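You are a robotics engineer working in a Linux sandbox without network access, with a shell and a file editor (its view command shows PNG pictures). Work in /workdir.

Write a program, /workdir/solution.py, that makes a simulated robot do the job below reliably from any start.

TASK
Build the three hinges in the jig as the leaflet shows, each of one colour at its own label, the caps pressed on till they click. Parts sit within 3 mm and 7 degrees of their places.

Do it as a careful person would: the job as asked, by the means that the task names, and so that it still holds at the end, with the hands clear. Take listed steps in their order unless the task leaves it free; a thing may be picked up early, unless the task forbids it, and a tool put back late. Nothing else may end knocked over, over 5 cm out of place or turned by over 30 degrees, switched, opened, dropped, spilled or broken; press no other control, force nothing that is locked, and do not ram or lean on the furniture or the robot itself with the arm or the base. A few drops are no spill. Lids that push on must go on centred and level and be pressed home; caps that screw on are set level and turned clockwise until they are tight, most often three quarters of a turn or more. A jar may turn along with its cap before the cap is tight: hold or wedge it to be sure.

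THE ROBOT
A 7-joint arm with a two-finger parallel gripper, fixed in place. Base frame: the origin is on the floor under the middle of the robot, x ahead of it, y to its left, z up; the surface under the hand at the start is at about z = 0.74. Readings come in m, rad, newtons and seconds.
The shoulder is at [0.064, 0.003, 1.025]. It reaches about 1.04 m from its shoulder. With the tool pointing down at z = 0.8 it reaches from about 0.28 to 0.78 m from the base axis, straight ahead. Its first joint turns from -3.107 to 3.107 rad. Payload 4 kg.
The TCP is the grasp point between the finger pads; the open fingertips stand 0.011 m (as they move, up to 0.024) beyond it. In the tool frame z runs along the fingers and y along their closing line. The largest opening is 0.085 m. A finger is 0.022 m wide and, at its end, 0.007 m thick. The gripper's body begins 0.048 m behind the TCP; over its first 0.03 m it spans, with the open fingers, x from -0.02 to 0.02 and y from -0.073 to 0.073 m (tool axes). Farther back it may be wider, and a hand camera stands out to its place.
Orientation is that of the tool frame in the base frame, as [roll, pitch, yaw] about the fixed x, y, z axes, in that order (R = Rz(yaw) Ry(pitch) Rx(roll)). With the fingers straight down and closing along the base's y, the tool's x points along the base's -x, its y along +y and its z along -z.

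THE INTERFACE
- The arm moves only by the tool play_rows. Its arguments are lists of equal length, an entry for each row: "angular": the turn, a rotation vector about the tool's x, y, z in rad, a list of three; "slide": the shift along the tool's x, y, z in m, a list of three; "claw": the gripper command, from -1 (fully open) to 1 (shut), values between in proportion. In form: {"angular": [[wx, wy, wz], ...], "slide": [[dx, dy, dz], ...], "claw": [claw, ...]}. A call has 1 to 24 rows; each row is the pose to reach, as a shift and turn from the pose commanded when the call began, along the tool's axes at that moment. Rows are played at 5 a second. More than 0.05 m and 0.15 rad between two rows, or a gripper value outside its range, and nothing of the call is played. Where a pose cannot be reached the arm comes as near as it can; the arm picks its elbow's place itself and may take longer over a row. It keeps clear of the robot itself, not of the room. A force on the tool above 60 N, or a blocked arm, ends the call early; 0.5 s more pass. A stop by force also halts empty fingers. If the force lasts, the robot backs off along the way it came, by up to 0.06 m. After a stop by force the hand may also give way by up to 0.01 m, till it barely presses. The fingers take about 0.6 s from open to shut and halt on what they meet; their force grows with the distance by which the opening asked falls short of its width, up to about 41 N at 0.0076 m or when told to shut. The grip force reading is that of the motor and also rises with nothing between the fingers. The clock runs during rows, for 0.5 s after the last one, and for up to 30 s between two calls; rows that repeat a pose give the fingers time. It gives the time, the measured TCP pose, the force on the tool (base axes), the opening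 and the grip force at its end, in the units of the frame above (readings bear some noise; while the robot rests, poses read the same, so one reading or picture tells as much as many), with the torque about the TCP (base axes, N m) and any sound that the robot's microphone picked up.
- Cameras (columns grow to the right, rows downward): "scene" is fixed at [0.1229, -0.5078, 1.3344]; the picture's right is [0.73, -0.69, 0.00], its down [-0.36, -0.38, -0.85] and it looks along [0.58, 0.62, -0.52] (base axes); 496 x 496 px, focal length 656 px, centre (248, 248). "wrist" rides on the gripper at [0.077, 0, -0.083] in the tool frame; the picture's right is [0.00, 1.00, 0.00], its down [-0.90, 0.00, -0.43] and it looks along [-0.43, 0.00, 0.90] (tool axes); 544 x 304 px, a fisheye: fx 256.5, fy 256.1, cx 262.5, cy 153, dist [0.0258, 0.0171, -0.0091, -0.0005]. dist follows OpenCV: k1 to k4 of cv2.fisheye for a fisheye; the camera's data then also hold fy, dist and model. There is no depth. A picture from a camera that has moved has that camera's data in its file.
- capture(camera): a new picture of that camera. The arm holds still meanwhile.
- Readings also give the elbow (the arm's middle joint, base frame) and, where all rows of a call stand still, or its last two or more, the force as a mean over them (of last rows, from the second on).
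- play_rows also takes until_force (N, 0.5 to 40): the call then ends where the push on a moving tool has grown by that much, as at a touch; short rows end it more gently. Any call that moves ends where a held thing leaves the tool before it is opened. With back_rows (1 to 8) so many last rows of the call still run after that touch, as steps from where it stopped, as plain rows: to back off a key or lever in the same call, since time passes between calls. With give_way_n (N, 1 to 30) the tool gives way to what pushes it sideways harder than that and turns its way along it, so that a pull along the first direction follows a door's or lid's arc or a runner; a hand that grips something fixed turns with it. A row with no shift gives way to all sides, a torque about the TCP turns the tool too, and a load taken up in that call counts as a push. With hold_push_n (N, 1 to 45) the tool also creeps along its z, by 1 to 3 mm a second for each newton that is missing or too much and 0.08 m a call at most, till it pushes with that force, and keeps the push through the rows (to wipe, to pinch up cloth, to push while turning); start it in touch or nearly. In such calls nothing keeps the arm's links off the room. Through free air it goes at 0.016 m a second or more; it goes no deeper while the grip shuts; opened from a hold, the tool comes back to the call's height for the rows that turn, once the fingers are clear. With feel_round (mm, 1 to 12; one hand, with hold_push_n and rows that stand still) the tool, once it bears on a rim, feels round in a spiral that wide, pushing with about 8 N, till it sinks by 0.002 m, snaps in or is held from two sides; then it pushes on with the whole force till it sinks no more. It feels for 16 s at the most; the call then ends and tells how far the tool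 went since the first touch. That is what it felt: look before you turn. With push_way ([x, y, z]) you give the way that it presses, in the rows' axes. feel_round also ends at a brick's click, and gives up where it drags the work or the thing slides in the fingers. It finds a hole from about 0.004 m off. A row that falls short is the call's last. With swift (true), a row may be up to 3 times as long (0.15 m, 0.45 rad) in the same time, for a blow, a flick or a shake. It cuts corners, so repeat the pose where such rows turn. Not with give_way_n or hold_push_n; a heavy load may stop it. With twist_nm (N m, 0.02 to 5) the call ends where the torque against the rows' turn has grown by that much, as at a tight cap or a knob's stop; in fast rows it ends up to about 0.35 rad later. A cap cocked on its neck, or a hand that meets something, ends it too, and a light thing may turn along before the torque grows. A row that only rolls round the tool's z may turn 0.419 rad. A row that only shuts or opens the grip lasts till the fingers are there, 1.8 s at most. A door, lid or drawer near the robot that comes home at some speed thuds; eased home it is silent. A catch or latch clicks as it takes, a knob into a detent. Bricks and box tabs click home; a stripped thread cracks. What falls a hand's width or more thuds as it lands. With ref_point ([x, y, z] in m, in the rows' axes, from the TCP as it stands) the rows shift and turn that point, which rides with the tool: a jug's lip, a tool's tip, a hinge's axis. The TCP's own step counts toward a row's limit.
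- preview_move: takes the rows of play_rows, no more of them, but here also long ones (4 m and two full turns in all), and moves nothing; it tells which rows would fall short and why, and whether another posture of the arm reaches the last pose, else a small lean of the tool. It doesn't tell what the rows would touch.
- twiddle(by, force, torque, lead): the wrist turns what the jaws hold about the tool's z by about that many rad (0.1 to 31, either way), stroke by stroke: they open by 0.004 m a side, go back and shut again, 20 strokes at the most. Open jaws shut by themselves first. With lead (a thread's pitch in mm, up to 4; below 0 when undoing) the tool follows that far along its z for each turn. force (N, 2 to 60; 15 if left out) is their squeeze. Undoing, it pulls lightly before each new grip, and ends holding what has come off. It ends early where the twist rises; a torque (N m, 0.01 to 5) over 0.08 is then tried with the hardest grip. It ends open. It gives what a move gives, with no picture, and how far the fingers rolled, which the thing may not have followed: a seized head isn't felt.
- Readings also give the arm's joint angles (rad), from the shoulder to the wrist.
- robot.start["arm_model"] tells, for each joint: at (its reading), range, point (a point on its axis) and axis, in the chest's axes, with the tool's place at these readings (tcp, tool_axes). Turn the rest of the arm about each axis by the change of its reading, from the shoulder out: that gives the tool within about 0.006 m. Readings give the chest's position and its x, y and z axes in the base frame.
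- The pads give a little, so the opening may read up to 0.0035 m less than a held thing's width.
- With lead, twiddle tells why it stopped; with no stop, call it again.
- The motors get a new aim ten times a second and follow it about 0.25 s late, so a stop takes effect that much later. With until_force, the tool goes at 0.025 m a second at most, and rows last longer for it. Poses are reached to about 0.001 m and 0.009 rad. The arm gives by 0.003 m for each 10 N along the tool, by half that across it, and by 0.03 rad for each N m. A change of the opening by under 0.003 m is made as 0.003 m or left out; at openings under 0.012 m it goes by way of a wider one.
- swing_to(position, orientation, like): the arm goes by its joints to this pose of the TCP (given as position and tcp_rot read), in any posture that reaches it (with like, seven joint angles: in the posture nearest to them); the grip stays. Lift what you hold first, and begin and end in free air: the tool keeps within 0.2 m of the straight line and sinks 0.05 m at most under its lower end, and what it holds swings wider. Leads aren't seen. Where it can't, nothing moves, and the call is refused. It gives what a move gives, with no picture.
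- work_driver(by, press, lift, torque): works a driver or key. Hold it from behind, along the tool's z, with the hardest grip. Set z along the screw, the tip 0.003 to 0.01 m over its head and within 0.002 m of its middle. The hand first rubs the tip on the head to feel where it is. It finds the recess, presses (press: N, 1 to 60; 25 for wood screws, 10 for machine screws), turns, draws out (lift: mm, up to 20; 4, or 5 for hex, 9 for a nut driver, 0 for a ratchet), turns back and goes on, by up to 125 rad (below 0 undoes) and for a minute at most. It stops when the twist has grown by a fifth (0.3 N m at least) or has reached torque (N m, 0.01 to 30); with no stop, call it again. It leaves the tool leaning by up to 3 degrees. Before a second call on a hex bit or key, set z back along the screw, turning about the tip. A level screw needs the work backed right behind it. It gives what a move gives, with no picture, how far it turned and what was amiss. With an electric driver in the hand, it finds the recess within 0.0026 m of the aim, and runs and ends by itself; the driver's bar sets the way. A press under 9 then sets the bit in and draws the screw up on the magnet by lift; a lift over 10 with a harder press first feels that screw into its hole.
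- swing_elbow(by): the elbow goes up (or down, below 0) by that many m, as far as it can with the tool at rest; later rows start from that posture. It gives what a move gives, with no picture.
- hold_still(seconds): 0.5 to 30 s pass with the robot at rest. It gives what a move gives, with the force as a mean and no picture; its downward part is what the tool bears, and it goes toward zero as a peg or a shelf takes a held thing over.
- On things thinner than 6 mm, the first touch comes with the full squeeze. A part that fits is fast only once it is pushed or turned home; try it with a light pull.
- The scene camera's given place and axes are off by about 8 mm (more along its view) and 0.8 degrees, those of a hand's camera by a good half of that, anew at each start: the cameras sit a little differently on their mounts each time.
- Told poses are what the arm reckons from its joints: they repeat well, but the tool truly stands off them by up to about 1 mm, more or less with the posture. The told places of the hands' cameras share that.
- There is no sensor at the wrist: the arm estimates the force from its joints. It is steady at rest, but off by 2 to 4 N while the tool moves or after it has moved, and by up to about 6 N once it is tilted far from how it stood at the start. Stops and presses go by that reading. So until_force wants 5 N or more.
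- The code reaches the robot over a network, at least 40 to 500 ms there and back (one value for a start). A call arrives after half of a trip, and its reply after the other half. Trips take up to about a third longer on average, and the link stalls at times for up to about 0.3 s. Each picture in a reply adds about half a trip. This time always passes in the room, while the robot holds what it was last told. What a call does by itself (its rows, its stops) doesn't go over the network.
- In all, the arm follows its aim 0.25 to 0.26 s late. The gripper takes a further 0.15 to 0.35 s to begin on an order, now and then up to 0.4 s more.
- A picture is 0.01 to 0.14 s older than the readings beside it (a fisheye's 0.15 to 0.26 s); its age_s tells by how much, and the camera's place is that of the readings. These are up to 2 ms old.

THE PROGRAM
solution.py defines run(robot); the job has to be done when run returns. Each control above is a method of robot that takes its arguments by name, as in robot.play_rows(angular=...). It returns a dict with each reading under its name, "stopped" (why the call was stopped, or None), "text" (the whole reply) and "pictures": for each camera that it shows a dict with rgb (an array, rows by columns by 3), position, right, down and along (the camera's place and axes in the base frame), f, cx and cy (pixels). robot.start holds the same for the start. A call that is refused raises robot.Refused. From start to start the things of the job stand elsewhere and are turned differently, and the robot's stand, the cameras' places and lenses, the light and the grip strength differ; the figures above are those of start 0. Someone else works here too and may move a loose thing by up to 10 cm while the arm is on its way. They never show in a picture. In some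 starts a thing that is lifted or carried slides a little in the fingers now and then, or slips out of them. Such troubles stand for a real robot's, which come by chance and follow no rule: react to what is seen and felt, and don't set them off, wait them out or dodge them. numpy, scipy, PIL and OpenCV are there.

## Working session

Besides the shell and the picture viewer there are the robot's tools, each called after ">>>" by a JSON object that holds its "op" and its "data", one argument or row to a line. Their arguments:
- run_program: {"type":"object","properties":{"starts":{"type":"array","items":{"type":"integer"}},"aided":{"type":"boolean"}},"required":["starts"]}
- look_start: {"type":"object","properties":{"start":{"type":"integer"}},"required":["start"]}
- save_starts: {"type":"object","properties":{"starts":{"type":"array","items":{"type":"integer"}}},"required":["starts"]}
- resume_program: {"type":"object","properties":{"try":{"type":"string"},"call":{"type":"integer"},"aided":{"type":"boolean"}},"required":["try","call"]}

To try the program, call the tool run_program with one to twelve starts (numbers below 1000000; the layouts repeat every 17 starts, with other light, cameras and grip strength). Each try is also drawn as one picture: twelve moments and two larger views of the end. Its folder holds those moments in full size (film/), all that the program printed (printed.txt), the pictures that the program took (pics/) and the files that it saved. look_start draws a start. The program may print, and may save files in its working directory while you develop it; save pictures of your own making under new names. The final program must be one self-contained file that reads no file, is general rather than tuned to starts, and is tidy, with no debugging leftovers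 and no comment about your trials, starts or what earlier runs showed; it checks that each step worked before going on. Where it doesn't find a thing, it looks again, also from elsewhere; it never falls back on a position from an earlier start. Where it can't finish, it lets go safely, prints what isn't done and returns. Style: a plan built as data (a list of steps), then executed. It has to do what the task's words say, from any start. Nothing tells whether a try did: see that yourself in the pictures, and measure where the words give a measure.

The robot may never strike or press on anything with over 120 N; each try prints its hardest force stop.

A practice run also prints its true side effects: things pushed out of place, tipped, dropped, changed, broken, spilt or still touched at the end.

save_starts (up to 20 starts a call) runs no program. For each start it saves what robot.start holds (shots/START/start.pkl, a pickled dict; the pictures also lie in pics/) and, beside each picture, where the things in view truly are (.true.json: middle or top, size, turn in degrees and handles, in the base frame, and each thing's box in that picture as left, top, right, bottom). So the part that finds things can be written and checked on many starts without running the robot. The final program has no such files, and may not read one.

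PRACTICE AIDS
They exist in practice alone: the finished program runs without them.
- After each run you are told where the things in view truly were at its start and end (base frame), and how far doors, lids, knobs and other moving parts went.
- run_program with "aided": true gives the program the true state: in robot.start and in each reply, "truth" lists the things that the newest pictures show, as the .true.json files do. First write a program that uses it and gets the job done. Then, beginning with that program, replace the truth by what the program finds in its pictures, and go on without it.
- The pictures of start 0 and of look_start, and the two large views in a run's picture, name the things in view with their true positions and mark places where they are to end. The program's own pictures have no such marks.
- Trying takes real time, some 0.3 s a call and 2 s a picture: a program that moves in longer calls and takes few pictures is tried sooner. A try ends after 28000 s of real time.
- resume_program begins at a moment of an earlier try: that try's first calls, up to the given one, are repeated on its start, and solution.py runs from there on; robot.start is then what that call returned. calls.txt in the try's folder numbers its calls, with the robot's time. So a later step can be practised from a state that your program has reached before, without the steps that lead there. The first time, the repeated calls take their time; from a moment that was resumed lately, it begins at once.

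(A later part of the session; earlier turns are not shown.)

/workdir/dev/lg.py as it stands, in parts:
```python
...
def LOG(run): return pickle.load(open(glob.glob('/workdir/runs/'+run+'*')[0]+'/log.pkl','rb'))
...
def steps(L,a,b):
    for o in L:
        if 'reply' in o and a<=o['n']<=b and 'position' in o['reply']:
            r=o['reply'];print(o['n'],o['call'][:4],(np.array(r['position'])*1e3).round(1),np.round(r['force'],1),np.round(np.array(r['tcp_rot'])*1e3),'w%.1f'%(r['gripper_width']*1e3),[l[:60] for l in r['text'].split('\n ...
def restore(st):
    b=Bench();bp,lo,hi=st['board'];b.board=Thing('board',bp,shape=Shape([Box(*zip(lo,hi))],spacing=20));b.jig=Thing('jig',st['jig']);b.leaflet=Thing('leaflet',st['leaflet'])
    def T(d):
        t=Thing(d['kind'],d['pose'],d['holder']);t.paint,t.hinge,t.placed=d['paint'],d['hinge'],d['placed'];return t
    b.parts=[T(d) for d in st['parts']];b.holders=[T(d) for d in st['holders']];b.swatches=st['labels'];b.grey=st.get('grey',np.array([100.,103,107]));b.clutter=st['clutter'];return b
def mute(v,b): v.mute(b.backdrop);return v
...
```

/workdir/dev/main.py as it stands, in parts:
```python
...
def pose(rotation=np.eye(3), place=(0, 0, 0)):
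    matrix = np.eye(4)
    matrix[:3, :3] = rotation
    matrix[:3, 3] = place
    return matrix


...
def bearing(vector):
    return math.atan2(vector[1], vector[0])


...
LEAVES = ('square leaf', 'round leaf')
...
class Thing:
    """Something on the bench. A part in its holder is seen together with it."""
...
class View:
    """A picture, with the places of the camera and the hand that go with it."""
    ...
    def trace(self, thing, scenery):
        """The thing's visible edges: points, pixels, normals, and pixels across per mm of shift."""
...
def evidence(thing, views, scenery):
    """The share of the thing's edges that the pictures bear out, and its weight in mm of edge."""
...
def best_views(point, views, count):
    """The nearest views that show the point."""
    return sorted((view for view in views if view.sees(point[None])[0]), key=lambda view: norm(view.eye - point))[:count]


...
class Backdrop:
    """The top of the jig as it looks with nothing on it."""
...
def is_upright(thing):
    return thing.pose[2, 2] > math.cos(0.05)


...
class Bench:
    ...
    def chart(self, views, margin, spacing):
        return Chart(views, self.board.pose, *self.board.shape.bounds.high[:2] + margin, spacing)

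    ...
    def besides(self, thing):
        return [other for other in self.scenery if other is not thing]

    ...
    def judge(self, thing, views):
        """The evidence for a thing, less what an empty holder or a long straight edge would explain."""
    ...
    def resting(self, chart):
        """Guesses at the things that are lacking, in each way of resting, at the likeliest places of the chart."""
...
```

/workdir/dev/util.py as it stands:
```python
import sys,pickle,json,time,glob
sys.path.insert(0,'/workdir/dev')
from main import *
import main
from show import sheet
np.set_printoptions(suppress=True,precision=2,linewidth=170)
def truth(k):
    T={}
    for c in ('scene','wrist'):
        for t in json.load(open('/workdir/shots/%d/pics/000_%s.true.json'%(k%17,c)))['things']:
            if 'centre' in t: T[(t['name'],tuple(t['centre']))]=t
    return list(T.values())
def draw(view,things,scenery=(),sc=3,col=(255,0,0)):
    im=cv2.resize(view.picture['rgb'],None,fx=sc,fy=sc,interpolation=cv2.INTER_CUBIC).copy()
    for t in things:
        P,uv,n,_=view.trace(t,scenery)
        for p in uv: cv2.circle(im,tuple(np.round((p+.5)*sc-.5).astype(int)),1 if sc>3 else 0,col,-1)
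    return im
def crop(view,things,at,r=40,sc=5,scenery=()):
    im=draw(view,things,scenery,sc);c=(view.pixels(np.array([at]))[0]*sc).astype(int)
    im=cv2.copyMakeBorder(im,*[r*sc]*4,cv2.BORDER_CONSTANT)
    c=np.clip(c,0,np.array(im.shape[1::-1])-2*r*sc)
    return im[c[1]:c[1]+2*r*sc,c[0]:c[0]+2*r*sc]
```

>>> {"op": "run_program", "data": {
  "starts": [100,101,102,106,108,109,115,123],
  "aided": true
}}

```text
start 100: the program ran to its end; ended at 1349 s after 742 calls; force stops 0; side effects: none; picture: runs/019_start100/film.png
truly, at the start (base frame, m): hinge jig middle [0.64, 0.08, 0.761], turned -90.0 degrees; square hinge leaf middle [0.605, 0.372, 0.768], turned -31.0 degrees; hinge pin middle [0.54, 0.24, 0.776], turned -90.0 degrees; bearing washer middle [0.54, 0.108, 0.761], turned -90.0 degrees; round hinge leaf middle [0.687, -0.232, 0.768], turned -171.0 degrees; square hinge leaf middle [0.438, 0.291, 0.746], turned 89.0 degrees; hinge pin middle [0.54, 0.198, 0.776], turned -90.0 degrees; bearing washer middle [0.54, 0.06, 0.761], turned -90.0 degrees; round hinge leaf middle [0.583, -0.162, 0.768], turned 115.0 degrees; square hinge leaf middle [0.724, 0.307, 0.768], turned -118.0 degrees; hinge pin middle [0.54, 0.156, 0.776], turned -90.0 degrees; bearing washer middle [0.54, 0.012, 0.761], turned -90.0 degrees; round hinge leaf middle [0.479, -0.247, 0.768], turned 152.0 degrees; hinge cap middle [0.54, -0.079, 0.762], turned -90.0 degrees; hinge cap middle [0.54, -0.122, 0.762], turned -90.0 degrees; hinge cap middle [0.54, -0.036, 0.762], turned -90.0 degrees
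truly, at the end (base frame, m): hinge jig middle [0.64, 0.08, 0.761], turned -90.0 degrees; square hinge leaf middle [0.646, 0.167, 0.778], turned -91.0 degrees; bearing washer middle [0.646, -0.016, 0.798], turned -107.0 degrees; round hinge leaf middle [0.647, 0.2, 0.819], turned 89.0 degrees; square hinge leaf middle [0.646, 0.067, 0.778], turned -91.0 degrees; bearing washer middle [0.646, 0.085, 0.798], turned -65.0 degrees; round hinge leaf middle [0.646, 0.101, 0.819], turned 89.0 degrees; square hinge leaf middle [0.646, -0.033, 0.778], turned -90.0 degrees; bearing washer middle [0.647, 0.185, 0.798], turned -122.0 degrees; round hinge leaf middle [0.646, 0.0, 0.819], turned 91.0 degrees; hinge cap middle [0.647, 0.185, 0.842], turned -13.0 degrees; hinge cap middle [0.646, 0.085, 0.842], turned -58.0 degrees; hinge cap middle [0.646, -0.016, 0.843], turned -72.0 degrees; hinge kit board middle [0.61, 0.08, 0.753], turned -90.0 degrees; hinge leaflet middle [0.868, 0.082, 0.873], turned -92.0 degrees
put the square leaf on hinge 1: the square leaf slipped out of the hand
put the round leaf on hinge 1: the round leaf slipped out of the hand
put the cap on hinge 3: the cap does not click
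CRASH d)[0], (0, 0), 0.6)
                                           ~~~~~~~~~~^^^^^^^^^^^^^^^^^^^^
  File "solution.py", line 823, in blend
    return (total / weights).astype(np.float32), weights[..., 0] > 1e-7
           ^^^^^^^^^^^^^^^^^^^^^^^^
AttributeError: 'float' object has no attribute 'astype'

start 101: the program ran to its end; ended at 1892 s after 906 calls; force stops 0; side effects: none; picture: runs/019_start101/film.png
truly, at the start (base frame, m): hinge jig middle [0.668, 0.006, 0.761], turned -70.0 degrees; square hinge leaf middle [0.576, 0.259, 0.768], turned 109.0 degrees; hinge pin middle [0.54, 0.19, 0.776], turned -90.0 degrees; bearing washer middle [0.54, 0.058, 0.761], turned -90.0 degrees; round hinge leaf middle [0.692, -0.23, 0.768], turned 82.0 degrees; square hinge leaf middle [0.466, 0.26, 0.752], turned 19.0 degrees; hinge pin middle [0.54, 0.148, 0.776], turned -90.0 degrees; bearing washer middle [0.54, 0.01, 0.761], turned -90.0 degrees; round hinge leaf middle [0.661, -0.332, 0.768], turned 165.0 degrees; square hinge leaf middle [0.691, 0.277, 0.768], turned -11.0 degrees; hinge pin middle [0.54, 0.106, 0.776], turned -90.0 degrees; bearing washer middle [0.54, -0.038, 0.761], turned -90.0 degrees; round hinge leaf middle [0.501, -0.267, 0.768], turned 113.0 degrees; hinge cap middle [0.54, -0.129, 0.762], turned -90.0 degrees; hinge cap middle [0.563, -0.207, 0.759], turned 19.0 degrees; hinge cap middle [0.54, -0.086, 0.762], turned -90.0 degrees
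truly, at the end (base frame, m): hinge jig middle [0.668, 0.006, 0.761], turned -70.0 degrees; square hinge leaf middle [0.413, 0.4, 0.746], turned -138.0 degrees; hinge pin middle [0.638, 0.107, 0.786], turned -137.0 degrees; bearing washer middle [0.707, -0.081, 0.798], turned -98.0 degrees; round hinge leaf middle [0.643, 0.092, 0.778], turned -71.0 degrees; square hinge leaf middle [0.678, -0.004, 0.778], turned -70.0 degrees; hinge pin middle [0.707, -0.081, 0.8], turned -111.0 degrees; bearing washer middle [0.672, 0.013, 0.798], turned -85.0 degrees; round hinge leaf middle [0.661, -0.332, 0.768], turned 165.0 degrees; square hinge leaf middle [0.713, -0.098, 0.778], turned -71.0 degrees; hinge pin middle [0.672, 0.013, 0.8], turned -145.0 degrees; bearing washer middle [0.638, 0.107, 0.798], turned -22.0 degrees; round hinge leaf middle [0.501, -0.267, 0.768], turned 113.0 degrees; hinge cap middle [0.54, -0.129, 0.762], turned -90.0 degrees; hinge cap middle [0.54, -0.172, 0.762], turned -112.0 degrees; hinge cap middle [0.54, -0.086, 0.762], turned -90.0 degrees
left for later: the square leaf slipped out of the hand
put the round leaf on hinge 1: the round leaf is not where it should be
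put the round leaf on hinge 1: the round leaf slipped out of the hand
put the round leaf on hinge 1: the fingers did not get hold of the round leaf
put the round leaf on hinge 1: the fingers did not get hold of the round leaf
put the round leaf on hinge 1: the fingers did not get hold of the round leaf
put the round leaf on hinge 1: the fingers did not get hold of the round leaf
put the round leaf on hinge 1: the fingers did not get hold of the round leaf
put the round leaf on hinge 1: the fingers did not get hold of the round leaf
put the round leaf on hinge 1: the fingers did not get hold of the round leaf
put the round leaf on hinge 1: the fingers did not get hold of the round leaf
Not done: put the round leaf on hinge 1; put the round leaf on hinge 2; put the round leaf on hinge 3; put the cap on hinge 1; put the cap on hinge 2; put the cap on hinge 3; take the hand away

start 102: the program ran to its end; ended at 758 s after 451 calls; force stops 0; side effects: none; picture: runs/019_start102/film.png
truly, at the start (base frame, m): hinge jig middle [0.69, 0.13, 0.761], turned -90.0 degrees; square hinge leaf middle [0.654, 0.352, 0.768], turned 174.0 degrees; hinge pin middle [0.59, 0.29, 0.776], turned -90.0 degrees; bearing washer middle [0.59, 0.158, 0.761], turned -90.0 degrees; round hinge leaf middle [0.717, -0.12, 0.768], turned -180.0 degrees; square hinge leaf middle [0.548, 0.316, 0.768], turned 83.0 degrees; hinge pin middle [0.59, 0.248, 0.776], turned -90.0 degrees; bearing washer middle [0.59, 0.11, 0.761], turned -90.0 degrees; round hinge leaf middle [0.645, -0.226, 0.768], turned 80.0 degrees; square hinge leaf middle [0.737, 0.391, 0.768], turned -162.0 degrees; hinge pin middle [0.59, 0.206, 0.776], turned -90.0 degrees; bearing washer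 middle [0.59, 0.062, 0.761], turned -90.0 degrees; round hinge leaf middle [0.573, -0.23, 0.768], turned -84.0 degrees; hinge cap middle [0.59, -0.029, 0.762], turned -90.0 degrees; hinge cap middle [0.591, -0.095, 0.759], turned 4.0 degrees; hinge cap middle [0.59, 0.014, 0.762], turned -90.0 degrees
truly, at the end (base frame, m): hinge jig middle [0.69, 0.13, 0.761], turned -90.0 degrees; square hinge leaf middle [0.696, 0.217, 0.778], turned -91.0 degrees; bearing washer middle [0.696, 0.035, 0.798], turned -107.0 degrees; round hinge leaf middle [0.696, 0.251, 0.819], turned 90.0 degrees; square hinge leaf middle [0.696, 0.117, 0.778], turned -91.0 degrees; bearing washer middle [0.696, 0.235, 0.798], turned -93.0 degrees; round hinge leaf middle [0.697, 0.15, 0.819], turned 90.0 degrees; square hinge leaf middle [0.696, 0.017, 0.778], turned -90.0 degrees; bearing washer middle [0.696, 0.135, 0.798], turned -123.0 degrees; round hinge leaf middle [0.696, 0.051, 0.819], turned 90.0 degrees; hinge cap middle [0.696, 0.236, 0.842], turned -14.0 degrees; hinge cap middle [0.697, 0.135, 0.842], turned -67.0 degrees; hinge cap middle [0.696, 0.035, 0.842], turned -90.0 degrees; hinge kit board middle [0.66, 0.13, 0.753], turned -90.0 degrees
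The three hinges are built.

start 106: the program ran to its end; ended at 1224 s after 646 calls; force stops 0; side effects: none; picture: runs/019_start106/film.png
truly, at the start (base frame, m): hinge jig middle [0.369, -0.621, 0.761], turned -120.0 degrees; square hinge leaf middle [0.541, -0.356, 0.768], turned 164.0 degrees; hinge pin middle [0.446, -0.389, 0.776], turned -135.0 degrees; bearing washer middle [0.352, -0.482, 0.761], turned -135.0 degrees; round hinge leaf middle [0.305, -0.859, 0.746], turned -128.0 degrees; square hinge leaf middle [0.476, -0.31, 0.768], turned -3.0 degrees; hinge pin middle [0.416, -0.419, 0.776], turned -135.0 degrees; bearing washer middle [0.318, -0.516, 0.761], turned -135.0 degrees; round hinge leaf middle [0.14, -0.784, 0.768], turned -135.0 degrees; square hinge leaf middle [0.634, -0.377, 0.768], turned 133.0 degrees; hinge pin middle [0.386, -0.448, 0.776], turned -135.0 degrees; bearing washer middle [0.284, -0.55, 0.761], turned -135.0 degrees; round hinge leaf middle [0.098, -0.662, 0.768], turned 71.0 degrees; hinge cap middle [0.22, -0.614, 0.762], turned -135.0 degrees; hinge cap middle [0.179, -0.697, 0.759], turned -130.0 degrees; hinge cap middle [0.25, -0.584, 0.762], turned -135.0 degrees
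truly, at the end (base frame, m): hinge jig middle [0.369, -0.621, 0.761], turned -120.0 degrees; square hinge leaf middle [0.418, -0.549, 0.778], turned -120.0 degrees; bearing washer middle [0.327, -0.706, 0.798], turned -110.0 degrees; round hinge leaf middle [0.435, -0.52, 0.819], turned 60.0 degrees; square hinge leaf middle [0.368, -0.635, 0.778], turned -121.0 degrees; bearing washer middle [0.377, -0.62, 0.798], turned -132.0 degrees; round hinge leaf middle [0.385, -0.607, 0.819], turned 59.0 degrees; square hinge leaf middle [0.317, -0.722, 0.778], turned -121.0 degrees; bearing washer middle [0.427, -0.533, 0.798], turned -102.0 degrees; round hinge leaf middle [0.335, -0.693, 0.819], turned 60.0 degrees; hinge cap middle [0.427, -0.534, 0.842], turned -88.0 degrees; hinge cap middle [0.377, -0.62, 0.842], turned -139.0 degrees; hinge cap middle [0.327, -0.706, 0.842], turned -180.0 degrees; hinge kit board middle [0.382, -0.552, 0.753], turned -135.0 degrees
The three hinges are built.

start 108: the program ran to its end; ended at 907 s after 508 calls; force stops 0; side effects: none; picture: runs/019_start108/film.png
truly, at the start (base frame, m): hinge jig middle [0.64, 0.03, 0.761], turned -90.0 degrees; square hinge leaf middle [0.601, 0.311, 0.768], turned 157.0 degrees; hinge pin middle [0.54, 0.19, 0.776], turned -90.0 degrees; bearing washer middle [0.54, 0.058, 0.761], turned -90.0 degrees; round hinge leaf middle [0.783, -0.241, 0.746], turned 93.0 degrees; square hinge leaf middle [0.514, 0.313, 0.768], turned -6.0 degrees; hinge pin middle [0.54, 0.148, 0.776], turned -90.0 degrees; bearing washer middle [0.54, 0.01, 0.761], turned -90.0 degrees; round hinge leaf middle [0.66, -0.3, 0.768], turned -139.0 degrees; square hinge leaf middle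 [0.708, 0.254, 0.768], turned 35.0 degrees; hinge pin middle [0.54, 0.106, 0.776], turned -90.0 degrees; bearing washer middle [0.54, -0.038, 0.761], turned -90.0 degrees; round hinge leaf middle [0.519, -0.319, 0.768], turned -106.0 degrees; hinge cap middle [0.54, -0.129, 0.762], turned -90.0 degrees; hinge cap middle [0.54, -0.172, 0.762], turned -90.0 degrees; hinge cap middle [0.54, -0.086, 0.762], turned -90.0 degrees
truly, at the end (base frame, m): hinge jig middle [0.64, 0.03, 0.761], turned -90.0 degrees; square hinge leaf middle [0.646, 0.117, 0.778], turned -90.0 degrees; bearing washer middle [0.646, -0.065, 0.798], turned -90.0 degrees; round hinge leaf middle [0.646, 0.15, 0.819], turned 91.0 degrees; square hinge leaf middle [0.646, 0.017, 0.778], turned -90.0 degrees; round hinge leaf middle [0.647, 0.05, 0.819], turned 90.0 degrees; square hinge leaf middle [0.646, -0.083, 0.778], turned -90.0 degrees; bearing washer middle [0.646, 0.135, 0.798], turned -28.0 degrees; round hinge leaf middle [0.645, -0.048, 0.819], turned 91.0 degrees; hinge cap middle [0.647, 0.135, 0.842], turned -12.0 degrees; hinge cap middle [0.647, 0.034, 0.842], turned -74.0 degrees; hinge cap middle [0.646, -0.064, 0.842], turned -72.0 degrees; hinge kit board middle [0.61, 0.03, 0.753], turned -90.0 degrees; hinge leaflet middle [0.874, 0.016, 0.873], turned -89.0 degrees
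The three hinges are built.

start 109: the program ran to its end; ended at 2432 s after 1299 calls; force stops 0; side effects: none; picture: runs/019_start109/film.png
truly, at the start (base frame, m): hinge jig middle [0.69, 0.03, 0.761], turned -90.0 degrees; square hinge leaf middle [0.656, 0.311, 0.768], turned 169.0 degrees; hinge pin middle [0.59, 0.19, 0.776], turned -90.0 degrees; bearing washer middle [0.59, 0.058, 0.761], turned -90.0 degrees; round hinge leaf middle [0.79, -0.243, 0.768], turned 35.0 degrees; square hinge leaf middle [0.499, 0.258, 0.746], turned -90.0 degrees; hinge pin middle [0.59, 0.148, 0.776], turned -90.0 degrees; bearing washer middle [0.59, 0.01, 0.761], turned -90.0 degrees; round hinge leaf middle [0.646, -0.314, 0.768], turned 172.0 degrees; square hinge leaf middle [0.79, 0.27, 0.768], turned 0.0 degrees; hinge pin middle [0.59, 0.106, 0.776], turned -90.0 degrees; bearing washer middle [0.59, -0.038, 0.761], turned -90.0 degrees; round hinge leaf middle [0.556, -0.306, 0.768], turned -86.0 degrees; hinge cap middle [0.59, -0.129, 0.762], turned -90.0 degrees; hinge cap middle [0.585, -0.212, 0.759], turned -178.0 degrees; hinge cap middle [0.59, -0.086, 0.762], turned -90.0 degrees
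truly, at the end (base frame, m): hinge jig middle [0.69, 0.03, 0.761], turned -90.0 degrees; square hinge leaf middle [0.696, 0.117, 0.778], turned -91.0 degrees; bearing washer middle [0.697, 0.135, 0.798], turned -74.0 degrees; round hinge leaf middle [0.696, 0.151, 0.819], turned 91.0 degrees; square hinge leaf middle [0.696, 0.017, 0.778], turned -91.0 degrees; bearing washer middle [0.696, 0.036, 0.798], turned -92.0 degrees; round hinge leaf middle [0.697, 0.051, 0.819], turned 89.0 degrees; square hinge leaf middle [0.696, -0.083, 0.778], turned -91.0 degrees; bearing washer middle [0.696, -0.065, 0.798], turned -38.0 degrees; round hinge leaf middle [0.697, -0.049, 0.819], turned 87.0 degrees; hinge cap middle [0.696, 0.136, 0.842], turned -10.0 degrees; hinge cap middle [0.697, 0.036, 0.842], turned -51.0 degrees; hinge cap middle [0.696, -0.064, 0.842], turned -144.0 degrees; hinge kit board middle [0.66, 0.03, 0.753], turned -90.0 degrees
left for later: the square leaf slipped out of the hand
put the square leaf on hinge 2: the square leaf slipped out of the hand
put the square leaf on hinge 2: the square leaf is not where it should be
put the cap on hinge 3: the cap slipped out of the hand
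put the cap on hinge 3: the cap does not go in
put the cap on hinge 3: the cap does not go in
put the cap on hinge 3: the cap does not go in
put the cap on hinge 3: the cap does not go in
The three hinges are built.

start 115: the program ran to its end; ended at 905 s after 541 calls; force stops 0; side effects: none; picture: runs/019_start115/film.png
truly, at the start (base frame, m): hinge jig middle [0.69, -0.07, 0.761], turned -90.0 degrees; square hinge leaf middle [0.673, 0.204, 0.768], turned -28.0 degrees; hinge pin middle [0.59, 0.09, 0.776], turned -90.0 degrees; bearing washer middle [0.59, -0.042, 0.761], turned -90.0 degrees; round hinge leaf middle [0.785, -0.365, 0.768], turned 72.0 degrees; square hinge leaf middle [0.508, 0.159, 0.765], turned -178.0 degrees; hinge pin middle [0.59, 0.048, 0.776], turned -90.0 degrees; bearing washer middle [0.59, -0.09, 0.761], turned -90.0 degrees; round hinge leaf middle [0.708, -0.412, 0.768], turned 21.0 degrees; square hinge leaf middle [0.764, 0.221, 0.768], turned 130.0 degrees; hinge pin middle [0.59, 0.006, 0.776], turned -90.0 degrees; bearing washer middle [0.59, -0.138, 0.761], turned -90.0 degrees; round hinge leaf middle [0.563, -0.406, 0.768], turned -112.0 degrees; hinge cap middle [0.59, -0.229, 0.762], turned -90.0 degrees; hinge cap middle [0.59, -0.272, 0.762], turned -90.0 degrees; hinge cap middle [0.59, -0.186, 0.762], turned -90.0 degrees
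truly, at the end (base frame, m): hinge jig middle [0.69, -0.07, 0.761], turned -90.0 degrees; square hinge leaf middle [0.696, 0.017, 0.778], turned -90.0 degrees; bearing washer middle [0.696, -0.164, 0.798], turned -105.0 degrees; round hinge leaf middle [0.697, 0.051, 0.819], turned 90.0 degrees; square hinge leaf middle [0.696, -0.083, 0.778], turned -90.0 degrees; round hinge leaf middle [0.696, -0.049, 0.819], turned 88.0 degrees; square hinge leaf middle [0.696, -0.183, 0.778], turned -90.0 degrees; bearing washer middle [0.696, 0.035, 0.798], turned -41.0 degrees; round hinge leaf middle [0.696, -0.149, 0.819], turned 90.0 degrees; hinge cap middle [0.697, 0.036, 0.842], turned -28.0 degrees; hinge cap middle [0.696, -0.064, 0.842], turned -61.0 degrees; hinge cap middle [0.696, -0.164, 0.842], turned -87.0 degrees; hinge kit board middle [0.66, -0.07, 0.753], turned -90.0 degrees
The three hinges are built.

start 123: the program ran to its end; ended at 1160 s after 626 calls; force stops 0; side effects: none; picture: runs/019_start123/film.png
truly, at the start (base frame, m): hinge jig middle [0.369, -0.621, 0.761], turned -120.0 degrees; square hinge leaf middle [0.541, -0.356, 0.768], turned 164.0 degrees; hinge pin middle [0.445, -0.389, 0.776], turned -135.0 degrees; bearing washer middle [0.352, -0.482, 0.761], turned -135.0 degrees; round hinge leaf middle [0.305, -0.859, 0.746], turned -128.0 degrees; square hinge leaf middle [0.475, -0.31, 0.768], turned -3.0 degrees; hinge pin middle [0.416, -0.419, 0.776], turned -135.0 degrees; bearing washer middle [0.318, -0.516, 0.761], turned -135.0 degrees; round hinge leaf middle [0.14, -0.784, 0.768], turned -136.0 degrees; square hinge leaf middle [0.634, -0.377, 0.768], turned 133.0 degrees; hinge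 pin middle [0.386, -0.448, 0.776], turned -135.0 degrees; bearing washer middle [0.284, -0.55, 0.761], turned -135.0 degrees; round hinge leaf middle [0.098, -0.662, 0.768], turned 71.0 degrees; hinge cap middle [0.22, -0.614, 0.762], turned -135.0 degrees; hinge cap middle [0.179, -0.697, 0.759], turned -130.0 degrees; hinge cap middle [0.25, -0.584, 0.762], turned -135.0 degrees
truly, at the end (base frame, m): hinge jig middle [0.369, -0.621, 0.761], turned -120.0 degrees; square hinge leaf middle [0.418, -0.549, 0.778], turned -120.0 degrees; bearing washer middle [0.327, -0.706, 0.798], turned -108.0 degrees; round hinge leaf middle [0.435, -0.519, 0.819], turned 60.0 degrees; square hinge leaf middle [0.368, -0.635, 0.778], turned -121.0 degrees; bearing washer middle [0.377, -0.62, 0.798], turned -134.0 degrees; round hinge leaf middle [0.385, -0.606, 0.819], turned 59.0 degrees; square hinge leaf middle [0.318, -0.721, 0.778], turned -120.0 degrees; bearing washer middle [0.428, -0.533, 0.798], turned -101.0 degrees; round hinge leaf middle [0.335, -0.693, 0.819], turned 60.0 degrees; hinge cap middle [0.428, -0.533, 0.842], turned -90.0 degrees; hinge cap middle [0.377, -0.619, 0.842], turned -144.0 degrees; hinge cap middle [0.327, -0.706, 0.842], turned 180.0 degrees; hinge kit board middle [0.382, -0.552, 0.753], turned -135.0 degrees
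The three hinges are built.
```

```bash
cd /workdir; echo "--- 101"; head -48 runs/019_start101/trace.txt | cut -c1-190; echo "--- 100"; grep -A30 "===== cap 2" runs/019_start100/trace.txt | cut -c1-170 | head -28; grep -h "floor felt" runs/019*/trace.txt | cut -c1-60 | paste -sd' '
```

```text
--- 101
[58] found 13 hints [[467.0, 260.0, 756.0], [563.0, -207.0, 759.0]]
[58] mount [ 2.81 -4.07 -1.78  2.33 -0.14 -7.32] parts 13 holders 1
[58] ===== fallen -1
[74] recognise [467. 260. 752.] 74s ['square leaf e0.68 off [ 0.7 -0.2 -0. ] tilt 92/93']
[92] recognise [ 563. -207.  762.] 2s ['cap e0.67 off [ 0.6 -0.3 -0. ] tilt 94/94']
[92] plan c4.5 g2.7 w54 r535 p-43 h102 -> r595 p49 h150 None
[98] locate [ 0.4  -0.73  0.  ] e0.81 off [ 1.  -0.8 -0. ] tilt 92/93
[103]     touch [460.5 274.2 764.7]
[105] floor felt -0.6 at off [ 0.81 -0.02  0.44]
[107] picked w 54.0 grip change [-0.52  0.   -0.23 -0.   -0.   -0.  ]
[109]     ['stopped in row 19: the held thing left the tool; the commanded pose is now the measured on'] [441.7 417.1 849.9]
[110] TROUBLE in lower_into the square leaf slipped out of the hand
[110] TROUBLE in carry the square leaf slipped out of the hand
[130] recognise [425. 427. 752.] 20s []
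[130] plan c4.6 g1.3 w18 r593 p45 h-81 -> r559 p-49 h-135 cap holder
[138] locate [0. 0. 0.] e0.63 off [ 0.7 -0.2  0.1] tilt 94/94
[144] picked w 17.6 grip change [-0.2  -0.   -0.32  0.    0.   -0.  ]
[150] in hand foot [-0.25  0.48  0.06] turn [-0.46  2.35  0.18] e0.51 off [0.7 0.2 0.7] tilt 0/0
[150] host shift [-0.28 -0.03  0.  ] goal [ 525.72 -186.46  776.14]
[155] lowered: foot off [0.75 0.18 0.41] force [-2.7  1.3  2.9] w 17.6
[157] ===== square leaf 0
[199] search 0 known 14 hints [[429, 379, 746], [416, 368, 0], [472, 252, 0], [785, -134, 0]]
[213] recognise [429. 379. 752.] 19s ['square leaf e0.71 off [ 0.5 -0.3  0.3] tilt 90/90']
[213] plan c0.5 g0.4 w18 r733 p-0 h-98 -> r646 p-0 h110 jig
[219] locate [-0.11  0.04  0.  ] e0.57 off [ 116.9 -486.5    0. ] tilt 0/0
[225] picked w 17.1 grip change [ 0.12  0.   -0.21  0.    0.    0.  ]
[229] in hand foot [-0.03 -0.12 -0.47] turn [ 9.32  0.46 -4.25] e0.68 off [  82.2 -180.    41.3] tilt 0/1
[229] host shift [ 0.1  -0.03  0.  ] goal [636.91 106.67 801.02]
[234]     touch [637.2 106.6 812.8]
[239] in hand foot [-0.04  0.25 -0.02] turn [-5.71 -1.92  3.32] e0.59 off [  63.3 -187.1   40.4] tilt 0/0
[239] host shift [ 0.08 -0.03  0.  ] goal [636.98 106.61 800.98]
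[244] lowered: foot off [-0.37  0.15  0.62] force [-0.8 -0.3  3.2] w 17.1
[248] seat True [ -0.13  -0.16   0.    -2.99 -12.21   4.4 ] e0.50 off [  67.6 -169.5   10.2] tilt 0/1
[248] ===== square leaf 1
[248] plan c8.7 g1.0 w36 r559 p-0 h39 -> r583 p-0 h60 None
[252] locate [-0.25 -0.44  0.  ] e0.79 off [ 0.3 -0.6  0.3] tilt 90/90
[257]     touch [417.7 370.9 760.8]
[259] floor felt -0.5 at off [ 0.75 -0.16  0.68]
[261] picked w 35.6 grip change [ 0.59  0.   -0.08  0.    0.    0.  ]
[264] in hand foot [ 0.11  0.07 -1.16] turn [ -0.94 -10.95   0.86] e0.66 off [ 0.6 -0.8  0.2] tilt 90/90
[264] host shift [0. 0. 0.] goal [417.91 406.22 763.23]
[269] lowered: foot off [0.47 0.29 0.08] force [0.7 2.  0.4] w 36.1
[290] recognise [425. 417. 752.] 16s ['square leaf e0.63 off [ 0.2 -0.5  0.2] tilt 90/90']
[290] plan c4.6 g3.2 w54 r601 p49 h150 -> r528 p-41 h98 None
[295] locate [ 0.02  0.67 -0.  ] e0.65 off [0.2 0.  0.2] tilt 90/90
[300]     touch [440.  410.3 759.5]
[302] floor felt -0.1 at off [-0.29  0.83 -0.48]
[304] picked w 54.0 grip change [0.36 0.   0.39 0.   0.   0.  ]
--- 100
[651] ===== cap 2
[651] plan c0.7 g0.7 w18 r542 p-0 h0 -> r647 p0 h-0 round leaf
[655] locate [ 0.15 -0.14 -0.  ] e0.94 off [ 0.8 -0.5  1.2] tilt 0/0
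[661] picked w 17.9 grip change [-0.29  0.   -0.09  0.    0.    0.  ]
[664] in hand foot [0.08 0.18 0.02] turn [0.18 0.   0.14] e0.90 off [ 0.5 -0.5  0.5] tilt 0/0
[664] host shift [0.08 1.02 0.  ] goal [646.03 -14.47 865.  ]
[669] lowered: foot off [ 0.36 -0.11  1.  ] force [ 0.2 -0.2  2.4] w 17.9
[686] press 2 moved [-0.2 -0.3 -3.3] peak 49.4 force [ 2.7 -1.5 -0.5]
[686] TROUBLE in carry the cap does not click
[686] TROUBLE in mount_part the cap does not click
[686] TIGHT way 3 r646 p-0 h-0 r507 p-0 h-45
[687]     touch [641.9 -23.8 865.9]
[690] ===== cap 2
[722] search 0 known 14 hints [[657, 52, 0], [899, 104, 0], [775, 142, 0]]
[741] recognise [657.  52. 785.] 3s []
[742] Traceback (most recent call last):
  File "solution.py", line 2014, in run
    try: _run(_R)
         ~~~~^^^^
  File "solution.py", line 1907, in run
    step.action(builder, *step.arguments)
    ~~~~~~~~~~~^^^^^^^^^^^^^^^^^^^^^^^^^^
  File "solution.py", line 1939, in g
    try: r = f(self, *a, **k)
             ~^^^^^^^^^^^^^^^
  File "solution.py", line 1864, in mount_part
    part = self.find(kind, hinge)
  File "solution.py", line 1707, in find
[79] floor felt -1.1 at off [ 0.31 -0.45  0.03] [125] floor felt -0.9 at off [-0.23  0.41  0.46] [465] floor felt -1.1 at off [-0.42  0.37 -1.3 ] [512] floor felt -0.8 at off [-0.99 -0.36 -0.01] [105] floor felt -0.6 at off [ 0.81 -0.02  0.44] [259] floor felt -0.5 at off [ 0.75 -0.16  0.68] [302] floor felt -0.1 at off [-0.29  0.83 -0.48] [609] floor felt -0.4 at off [ 0.17 -0.67  0.58] [663] floor felt -0.1 at off [ 0.05  0.34 -0.24] [698] floor felt -0.3 at off [-0.26 -1.24  0.14] [732] floor felt -0.2 at off [-0.18 -0.67  0.11] [767] floor felt -0.2 at off [-0.68 -0.37 -0.11] [799] floor felt -0.5 at off [-0.56  0.2  -0.67] [835] floor felt 0.0 at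 off [ 0.76  0.26 -0.64] [869] floor felt -0.1 at off [-0.08 -0.12  0.04] [903] floor felt -0.1 at off [ 0.19  0.05 -0.33] [105] floor felt -1.2 at off [ 0.44 -0.36 -0.79] [152] floor felt -1.1 at off [-0.7   0.24  0.33] [197] floor felt -1.1 at off [ 0.12  0.82 -0.5 ] [227] floor felt -0.5 at off [-0.6  -0.22  0.35] [85] floor felt -2.4 at off [-0.14  0.6  -0.6 ] [130] floor felt -1.5 at off [-0.08 -0.1  -0.03] [96] floor felt -0.3 at off [ 0.89  0.71 -0.45] [142] floor felt -0.3 at off [-0.57  0.4   0.44] [169] floor felt -0.3 at off [0.36 0.55 0.1 ] [248] floor felt -0.6 at off [ 0.75 -0.24 -0.09] [305] floor felt -0.5 at off [ 0.13 -0.22 -0.04] [975] floor felt -0.5 at off [-0.53  0.37  0.32] [109] floor felt -0.6 at off [-0.26  0.6  -1.41] [156] floor felt -0.2 at off [ 0.23 -0.   -0.44] [201] floor felt -0.4 at off [ 0.63 -0.46  0.35] [230] floor felt -0.8 at off [-0.47 -0.44 -0.1 ]
```

```bash
cd /workdir; dev/py - <<'E'
from lg import *
L=LOG('019_start101')
for o in L:
    if o.get('tag') in ('state','carry') and o['n'] in (58,92,213):
        print(o['n'],o['tag'],[(p['kind'][:3],p['pose'][:3,3].round().astype(int).tolist(),p['hinge'],p['paint'].round().astype(int).tolist()) for p in o['state']['parts'] if 'leaf' in p['kind']])
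o=[o for o in L if o.get('tag')=='state'][0];b=restore(o['state']);M=o['state']['mount']
V=[View(p['picture'],M,85) for p in L if p.get('tag')=='look' and p['n']<=o['n']];b.backdrop=Backdrop(b.jig,V);b.mute(V)
b.parts=[];b.holders=[]
G=b.resting(b.chart(V,110,1.3))
J=sorted([(b.judge(g,best_views(g.middle,V,4)),g) for g in G if g.kind in LEAVES],key=lambda x:-x[0].weight)
for e,g in J[:16]: print(g.kind,g.pose[:3,3].round(),round(math.degrees(bearing(g.pose[:3,0]))),round(g.pose[2,2],1),np.round(e,2))
E
```

```text
58 state [('squ', [673, 279, 750], 2, [35, 37, 40]), ('rou', [676, -336, 750], 1, [171, 143, 68]), ('squ', [690, -245, 750], 0, [141, 142, 145]), ('rou', [507, -282, 750], 2, [56, 57, 61]), ('rou', [582, 241, 750], 0, [106, 107, 110])]
92 carry [('squ', [673, 279, 750], 2, [35, 37, 40]), ('rou', [676, -336, 750], 1, [171, 143, 68]), ('squ', [690, -245, 750], 0, [141, 142, 145]), ('rou', [507, -282, 750], 2, [56, 57, 61]), ('rou', [582, 241, 750], 0, [106, 107, 110]), ('squ', [455, 237, 751], 1, [136, 106, 35])]
213 carry [('squ', [673, 279, 750], 2, [35, 37, 40]), ('rou', [507, -282, 750], 2, [56, 57, 61]), ('rou', [676, -336, 750], 1, [171, 143, 68]), ('squ', [690, -245, 750], 0, [141, 142, 145]), ('rou', [582, 241, 750], 0, [106, 107, 110]), ('squ', [403, 381, 749], 1, [119, 91, 30])]
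square leaf [673. 279. 750.] -11 1.0 [  0.6  129.38]
round leaf [ 676. -336.  750.] 165 1.0 [  0.64 114.04]
square leaf [ 690. -245.  750.] 82 1.0 [  0.57 112.  ]
square leaf [582. 241. 750.] 110 1.0 [  0.55 111.88]
round leaf [ 690. -245.  750.] 82 1.0 [  0.63 106.87]
round leaf [ 507. -282.  750.] 113 1.0 [  0.62 104.97]
round leaf [673. 279. 750.] -10 1.0 [ 0.5  74.95]
square leaf [444. 271. 759.] 18 -0.0 [ 0.44 71.61]
square leaf [ 507. -282.  750.] 112 1.0 [ 0.43 71.41]
square leaf [ 676. -336.  750.] 165 1.0 [ 0.43 70.67]
round leaf [582. 241. 750.] 110 1.0 [ 0.46 69.7 ]
square leaf [466. 232. 759.] 109 0.0 [ 0.4  61.04]
square leaf [506. 254. 759.] -162 0.0 [ 0.38 48.59]
round leaf [ 676. -336.  750.] -14 1.0 [ 0.34 34.56]
square leaf [484. 293. 759.] -72 -0.0 [ 0.34 31.94]
round leaf [ 690. -245.  750.] -83 1.0 [ 0.35 30.66]
```

```bash
cd /workdir; cat > dev/k1.py <<'E'
from lg import *
rows=[]
for run in sorted(glob.glob('/workdir/runs/01[4-9]*')):
    name=run.split('/')[-1];L=LOG(name);S=[o for o in L if o.get('tag')=='state']
    if not S: continue
    o=S[0];b=restore(o['state']);M=o['state']['mount']
    V=[View(p['picture'],M,85) for p in L if p.get('tag')=='look' and p['n']<=o['n']];b.backdrop=Backdrop(b.jig,V);b.mute(V)
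    T={t['name']+str(t['centre']):t for p in L if 'reply' in p and p['n']<=o['n'] for t in (p['reply'].get('truth') or []) if 'leaf ' in t['name']+' ' and 'centre' in t}.values()
    for p in b.parts:
        if p.kind in LEAVES and is_upright(p) and T:
            t=min(T,key=lambda t:norm(np.array(t['centre'])*1e3-p.middle));k=t['name'].split()[0]+' leaf';other=LEAVES[1-LEAVES.index(k)];r=[]
            for c in (4,8,20):
                vs=best_views(p.middle,V,c);a,z=(evidence(Thing(q,p.pose),vs,b.besides(p)) for q in (k,other));r+=[a.share-z.share,a.weight-z.weight]
            rows.append((name,k,k==p.kind,r))
pickle.dump(rows,open('/workdir/tmp/k1.pkl','wb'))
for k in LEAVES:
    R=np.array([r[3] for r in rows if r[1]==k]);print(k,len(R),'wrong',[(r[0]) for r in rows if r[1]==k and not r[2]]);print(np.percentile(R,[0,2,10,50],axis=0).round(2))
E
timeout 570 dev/py dev/k1.py
```

```text
square leaf 89 wrong ['019_start101']
[[ 0.   22.24  0.   15.12  0.   15.12]
 [ 0.01 23.52  0.01 19.79  0.01 19.79]
 [ 0.02 26.71  0.02 25.27  0.02 25.11]
 [ 0.07 41.05  0.07 40.15  0.07 40.48]]
round leaf 97 wrong ['019_start101']
[[ 0.06 -6.28  0.05 -8.52  0.05 -8.52]
 [ 0.07  0.02  0.07  3.87  0.07  3.87]
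 [ 0.12 15.62  0.11 13.58  0.11 13.58]
 [ 0.19 34.51  0.19 33.67  0.19 33.67]]
```

```bash
cd /workdir; dev/py - <<'E' | cut -c1-150
from lg import *
L=LOG('019_start100');steps(L,665,689)
for run in sorted(glob.glob('/workdir/runs/019*')):
    print(run[-3:],[l.split('] ',1)[1].split(' force')[0] for l in open(run+'/trace.txt') if 'press' in l])
E
grep -A60 "===== cap 2" runs/019_start109/trace.txt | grep -v "TROUBLE in \(carry\|mount\)\|host shift" | cut -c1-160 | head -30
```

```text
665 play [645.5 -14.7 885.4] [ 2.2 -0.1  0.3] [3140.    0.    2.] w17.9 
666 play [646.  -14.  880.6] [ 2.7 -0.6 -0.6] [3140.    2.    2.] w17.9 
667 play [645.8 -14.9 877.6] [3.5 0.2 1.1] [3140.    2.    2.] w17.9 
668 play [646.4 -13.9 873.4] [ 2.1  0.6 -1. ] [3140.    2.    2.] w17.9 
669 play [646.3 -14.4 866. ] [ 0.2 -0.2  2.4] [3138.    0.    2.] w17.9 
670 play [646.6 -14.4 865.9] [ 0.  -0.5  6.9] [3138.   -4.    2.] w17.9 
671 play [646.9 -14.6 865.7] [-0.7 -0.6  9.9] [3142.    0.    2.] w17.9 
672 play [647.7 -14.3 865.7] [-0.8 -0.3 14.5] [3140.   -4.    2.] w17.9 
673 play [647.6 -14.3 865.6] [-0.7 -0.4 16.8] [3140.   -8.    1.] w17.9 
674 play [647.7 -14.6 865.5] [-0.1 -0.6 19.4] [3140.   -5.    2.] w17.9 
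675 play [647.6 -14.6 863.9] [-0.7 -1.6 19.8] [3140.   -7.    2.] w17.9 
676 play [647.1 -14.3 862.6] [-0.9 -1.6 22.3] [3133.   -5.    2.] w17.9 
677 play [646.7 -14.  861. ] [-1.1 -0.8 23.5] [3138.    0.    1.] w17.9 
678 play [647.  -13.8 860.9] [-1.5 -0.6 26.8] [3140.   -4.    2.] w17.9 
679 play [647.2 -13.8 860.9] [-2.1  0.2 29.4] [-3142.    -5.     3.] w17.9 
680 play [647.  -14.  860.8] [ 0.3 -0.1 31.9] [-3140.    -3.    -4.] w17.9 
681 play [647.5 -13.5 860.7] [-1.2  0.9 35.8] [3138.    0.    5.] w17.9 
682 play [647.4 -13.5 860.7] [-0.7  1.1 38.8] [3138.   -4.    7.] w17.9 
683 play [647.3 -13.6 860.6] [-0.7  1.9 42.8] [3140.   -4.    2.] w17.9 
684 play [647.5 -13.9 860.6] [ 0.   3.4 45.5] [3142.   -5.    2.] w17.9 
685 play [647.5 -13.8 860.5] [-0.2  3.2 49.4] [-3142.    -9.     2.] w17.9 
686 play [646.1 -14.7 862.7] [ 2.7 -1.5 -0.5] [3140.    4.   -5.] w17.9 
687 play [641.9 -23.8 865.9] [2.1 1.  0.8] [-3115.   -10.   -40.] w17.9 ['stopped in row 2: the force on the tool changed by as much a']
688 play [641.7 -23.8 865.5] [2.2 1.4 1.2] [-3114.   -11.   -40.] w17.9 
689 play [641.4 -24.6 864.9] [ 2.2  0.3 -0.7] [-3114.   -11.   -40.] w32.3 
100 ['press 1 moved [ 0.   0.  -1.5] peak 19.7', 'press 2 moved [-0.7 -0.1 -1.8] peak 21.1', 'press 2 moved [-0.2 -0.3 -3.3] peak 49.4']
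101 []
102 ['press 1 moved [-0.1  0.  -1.1] peak 13.1', 'press 2 moved [ 0.   0.5 -1.3] peak 10.8', 'press 3 moved [ 0.   0.2 -1.2] peak 13.2']
106 ['press 1 moved [-0.2  0.3 -1.6] peak 22.0', 'press 2 moved [-0.2  0.1 -2.5] peak 25.2', 'press 3 moved [-0.1  0.9 -1.5] peak 23.6']
108 ['press 1 moved [-0.5  0.1 -1.3] peak 26.4', 'press 2 moved [ 0.1 -0.1 -1.5] peak 15.1', 'press 3 moved [-0.1  0.2 -1.4] peak 20.7']
109 ['press 1 moved [-0.5 -0.4 -2.7] peak 24.5', 'press 2 moved [ 0.2  0.1 -1.8] peak 18.7', 'press 3 moved [ 0.  -0.1 -1.4] peak 21.4']
115 ['press 1 moved [-0.1 -0.1 -1.6] peak 23.8', 'press 2 moved [-0.3  0.  -1.3] peak 17.8', 'press 3 moved [-0.3  0.1 -1.4] peak 28.9']
123 ['press 1 moved [ 0.1  0.3 -1.2] peak 16.8', 'press 2 moved [ 0.6  0.  -1. ] peak 14.6', 'press 3 moved [ 0.3  0.3 -1.1] peak 11.5']
[653] ===== cap 2
[653] plan c0.7 g0.7 w18 r595 p0 h-15 -> r699 p0 h-0 round leaf
[657] locate [0.01 0.05 0.  ] e1.06 off [-0.6  0.1  0.6] tilt 0/0
[663]     ['stopped in row 7: the held thing left the tool; the commanded pose is now the measured one'] [590.3 -86.6 840.6]
[664] TROUBLE in pick the cap slipped out of the hand
[666] ===== cap 2
[680] recognise [590. -87. 762.] 2s []
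[695] recognise [574. -52. 762.] 2s ['cap e0.52 off [-0.1  0.4  0.6] tilt 139/0']
[695] plan c0.7 g0.7 w18 r575 p0 h15 -> r699 p0 h-0 round leaf
[699] locate [ 0.89  0.15 -0.  ] e0.88 off [0.8 0.6 0.6] tilt 139/0
[705] picked w 18.0 grip change [ 0.06 -0.   -0.77  0.    0.    0.  ]
[708] in hand foot [0.29 0.02 0.06] turn [ 0.32 -0.1   0.  ] e0.41 off [1.5 0.3 1.1] tilt 139/0
[713]     touch [696.7 -63.8 871.1]
[718] in hand foot [ 0.02 -0.01  0.04] turn [ 0.14 -0.2  -0.01] e0.44 off [0.6 0.3 0.2] tilt 139/0
[723]     touch [696.9 -64.  870.8]
[728] in hand foot [-0.02  0.09  0.03] turn [ 0.41 -0.12  0.06] e0.46 off [ 1.3 -0.1  0.2] tilt 139/0
[733]     touch [697.7 -63.8 870.8]
[738] in hand foot [-0.01 -0.    0.03] turn [ 0.56 -0.15  0.01] e0.46 off [ 0.9 -0.4  0.3] tilt 138/0
[744] TIGHT way 1 r700 p-0 h-0 r686 p0 h-0
[749] in hand foot [-0.02  0.01  0.02] turn [ 0.51 -0.05  0.01] e0.44 off [1.2 0.4 0.8] tilt 139/0
[755] TIGHT way 1 r698 p1 h-0 r684 p0 h-0
[760] in hand foot [-0.02  0.02  0.04] turn [ 0.58 -0.18  0.02] e0.43 off [0.7 0.1 0.9] tilt 140/1
[765]     touch [699.2 -64.8 871.1]
[770] in hand foot [-0.03 -0.05  0.04] turn [ 0.61 -0.25 -0.01] e0.45 off [1.4 0.1 0.6] tilt 139/0
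[775]     touch [697.1 -62.7 871.3]
[780] in hand foot [-0.08 -0.06  0.05] turn [ 0.36 -0.39 -0.01] e0.42 off [1.2 0.3 0.8] tilt 139/0
[785]     touch [696.9 -64.9 871.4]
[790] in hand foot [-0.02 -0.03  0.04] turn [ 0.53 -0.25 -0.  ] e0.47 off [ 0.6 -0.3  0.3] tilt 139/0
[795]     touch [700.4 -62.5 871.8]
[800] in hand foot [-0.02 -0.03  0.07] turn [ 0.31 -0.51 -0.02] e0.45 off [ 0.7 -0.2  0.1] tilt 138/0
```

```bash
cd /workdir; awk -F'[][]' '$2>805' runs/019_start109/trace.txt | grep -v "TROUBLE in \(carry\|mount\)\|host shift\|in hand\|touch\|TIGHT" | cut -c1-160 | head -40; awk -F'[][]' '$2>560 && $2<760' runs/019_start101/trace.txt | grep -v "TROUBLE in \(carry\|mount\)\|host shift\|in hand\|touch\|TIGHT" | cut -c1-160 | head -20
```

```text
[807] TROUBLE in lower_into the cap does not go in
[813] ===== cap 2
[830] recognise [ 469. -149.  752.] 2s ['cap e0.45 off [0.6 0.6 0.6] tilt 139/0']
[830] plan c0.7 g0.7 w18 r490 p0 h-15 -> r699 p0 h-0 round leaf
[834] locate [ 0.17 -0.72 -0.  ] e0.93 off [ 0.8 -0.1  0.6] tilt 139/0
[840] picked w 17.7 grip change [ 0.1  -0.    0.02  0.    0.    0.  ]
[941] TROUBLE in lower_into the cap does not go in
[947] ===== cap 2
[964] recognise [ 470. -150.  752.] 2s ['cap e0.35 off [-0.7  0.7 -1.8] tilt 139/94']
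[964] plan c2.8 g1.2 w18 r506 p-37 h-6 -> r615 p57 h75 cap holder
[968] locate [0. 0. 0.] e0.38 off [-0.7  0.6 -1.9] tilt 139/94
[975] floor felt -0.5 at off [-0.53  0.37  0.32]
[977] picked w 18.0 grip change [-0.7  0.   0.   0.   0.   0. ]
[1080] TROUBLE in lower_into the cap does not go in
[1086] ===== cap 2
[1105] recognise [ 470. -133.  752.] 2s ['cap e0.39 off [0.1 2.5 1.6] tilt 50/0']
[1105] plan c0.7 g0.7 w18 r486 p-0 h-15 -> r699 p0 h-0 round leaf
[1111] locate [ 0.85 -0.44  0.  ] e0.62 off [0.7 2.  1.6] tilt 50/0
[1117] picked w 19.5 grip change [-0.61  0.   -0.04  0.    0.    0.  ]
[1222] TROUBLE in lower_into the cap does not go in
[1228] ===== cap 2
[1246] recognise [ 470. -149.  752.] 2s ['cap e0.79 off [-0.   0.3  0.2] tilt 94/94']
[1246] plan c3.4 g1.3 w18 r487 p-45 h93 -> r608 p49 h90 cap holder
[1250] locate [0. 0. 0.] e0.96 off [0.1 0.3 0.3] tilt 94/94
[1256] picked w 17.0 grip change [-0.33  0.    0.59  0.   -0.    0.  ]
[1266] lowered: foot off [ 0.06 -0.32  1.44] force [-4.3  0.8  3.9] w 17.0
[1268] plan c0.7 g0.7 w18 r603 p0 h-15 -> r699 p0 h-0 round leaf
[1274] locate [-0.19 -0.12  0.  ] e1.06 off [-0.6  0.   0.6] tilt 0/0
[1280] picked w 17.7 grip change [ 0.04 -0.   -0.36  0.    0.    0.  ]
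[1288] lowered: foot off [ 0.36 -0.6   1.19] force [-1.5  1.4  4. ] w 17.7
[1295]     ['heard: snap'] [698.3 -64.5 863.9]
[1296] press 3 moved [ 0.  -0.1 -1.4] peak 21.4 force [-1.2  1.8  1.4]
[1299] real time 2524.326651573181
[585] search 0 known 14 hints [[635, 205, 756], [628, 220, 0], [693, -12, 0], [729, -102, 0]]
[598] recognise [635. 205. 762.] 20s ['round leaf e0.44 off [ -8.3 113.3 -20.7] tilt 0/91']
[598] plan c8.8 g1.0 w36 r666 p-2 h113 -> r573 p2 h30 None
[602] locate [ 0.51 -0.29  0.  ] e0.58 off [ -7.7 113.  -20.7] tilt 0/91
[609] floor felt -0.4 at off [ 0.17 -0.67  0.58]
[611] picked w 36.1 grip change [-0.61  0.   -0.56  0.   -0.    0.  ]
[612]     ['stopped in row 14: the held thing left the tool; the commanded pose is now the measured on'] [378.3 406.9 783.7]
[613] TROUBLE in lower_into the round leaf slipped out of the hand
[615] ===== round leaf 0
[632] recognise [370. 402. 752.] 20s []
[650] recognise [400. 391. 752.] 21s ['round leaf e0.44 off [-243.5  299.   -31.8] tilt 0/90']
[650] plan c4.7 g3.2 w48 r560 p49 h-53 -> r526 p-41 h100 None
[656] locate [ 0.14  0.16 -0.  ] e0.61 off [-243.4  298.9  -31.8] tilt 0/90
[663] floor felt -0.1 at off [ 0.05  0.34 -0.24]
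[664] TROUBLE in pick the fingers did not get hold of the round leaf
[666] ===== round leaf 0
[685] recognise [400. 391. 752.] 22s ['round leaf e0.47 off [-241.2  300.6  -31.3] tilt 0/89']
[685] plan c4.6 g3.2 w48 r563 p49 h-50 -> r526 p-41 h100 None
[691] locate [ 0.05 -0.29  0.  ] e0.63 off [-241.2  300.4  -31.3] tilt 0/89
[698] floor felt -0.3 at off [-0.26 -1.24  0.14]
```

```bash
cd /workdir; dev/py dev/c4.py 019_start109:695,830,1105 | cut -c1-60
```

```text
695 true [573. -53. 761.] None 139 place [574. -52. 762.]
  d0.7 z10 yaw0 [ 0.52 -0.77] edge 0.35 [np.float64(0.88), n
  d2.2 z-1 yaw-165 [  0.35 -13.32] edge 0.18 [np.float64(0.9
  d2.2 z-1 yaw-18 [  0.35 -15.87] edge 0.20 [np.float64(0.83
830 true [ 467. -148.  751.] None 139 place [ 469. -149.  75
  d1.1 z10 yaw0 [  0.45 -10.52] edge 0.32 [np.float64(0.86),
  d2.6 z-1 yaw-32 [  0.4  -10.81] edge 0.26 [np.float64(0.85
  d2.2 z-1 yaw6 [  0.37 -13.27] edge 0.22 [np.float64(0.86),
1105 true [ 468. -134.  750.] None 50 place [ 470. -133.  75
  d2.9 z10 yaw0 [  0.39 -24.14] edge 0.33 [np.float64(0.79),
  d2.0 z-1 yaw99 [  0.27 -28.85] edge 0.17 [np.float64(0.81)
  d2.7 z-1 yaw-49 [  0.21 -36.99] edge 0.14 [np.float64(0.79
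```

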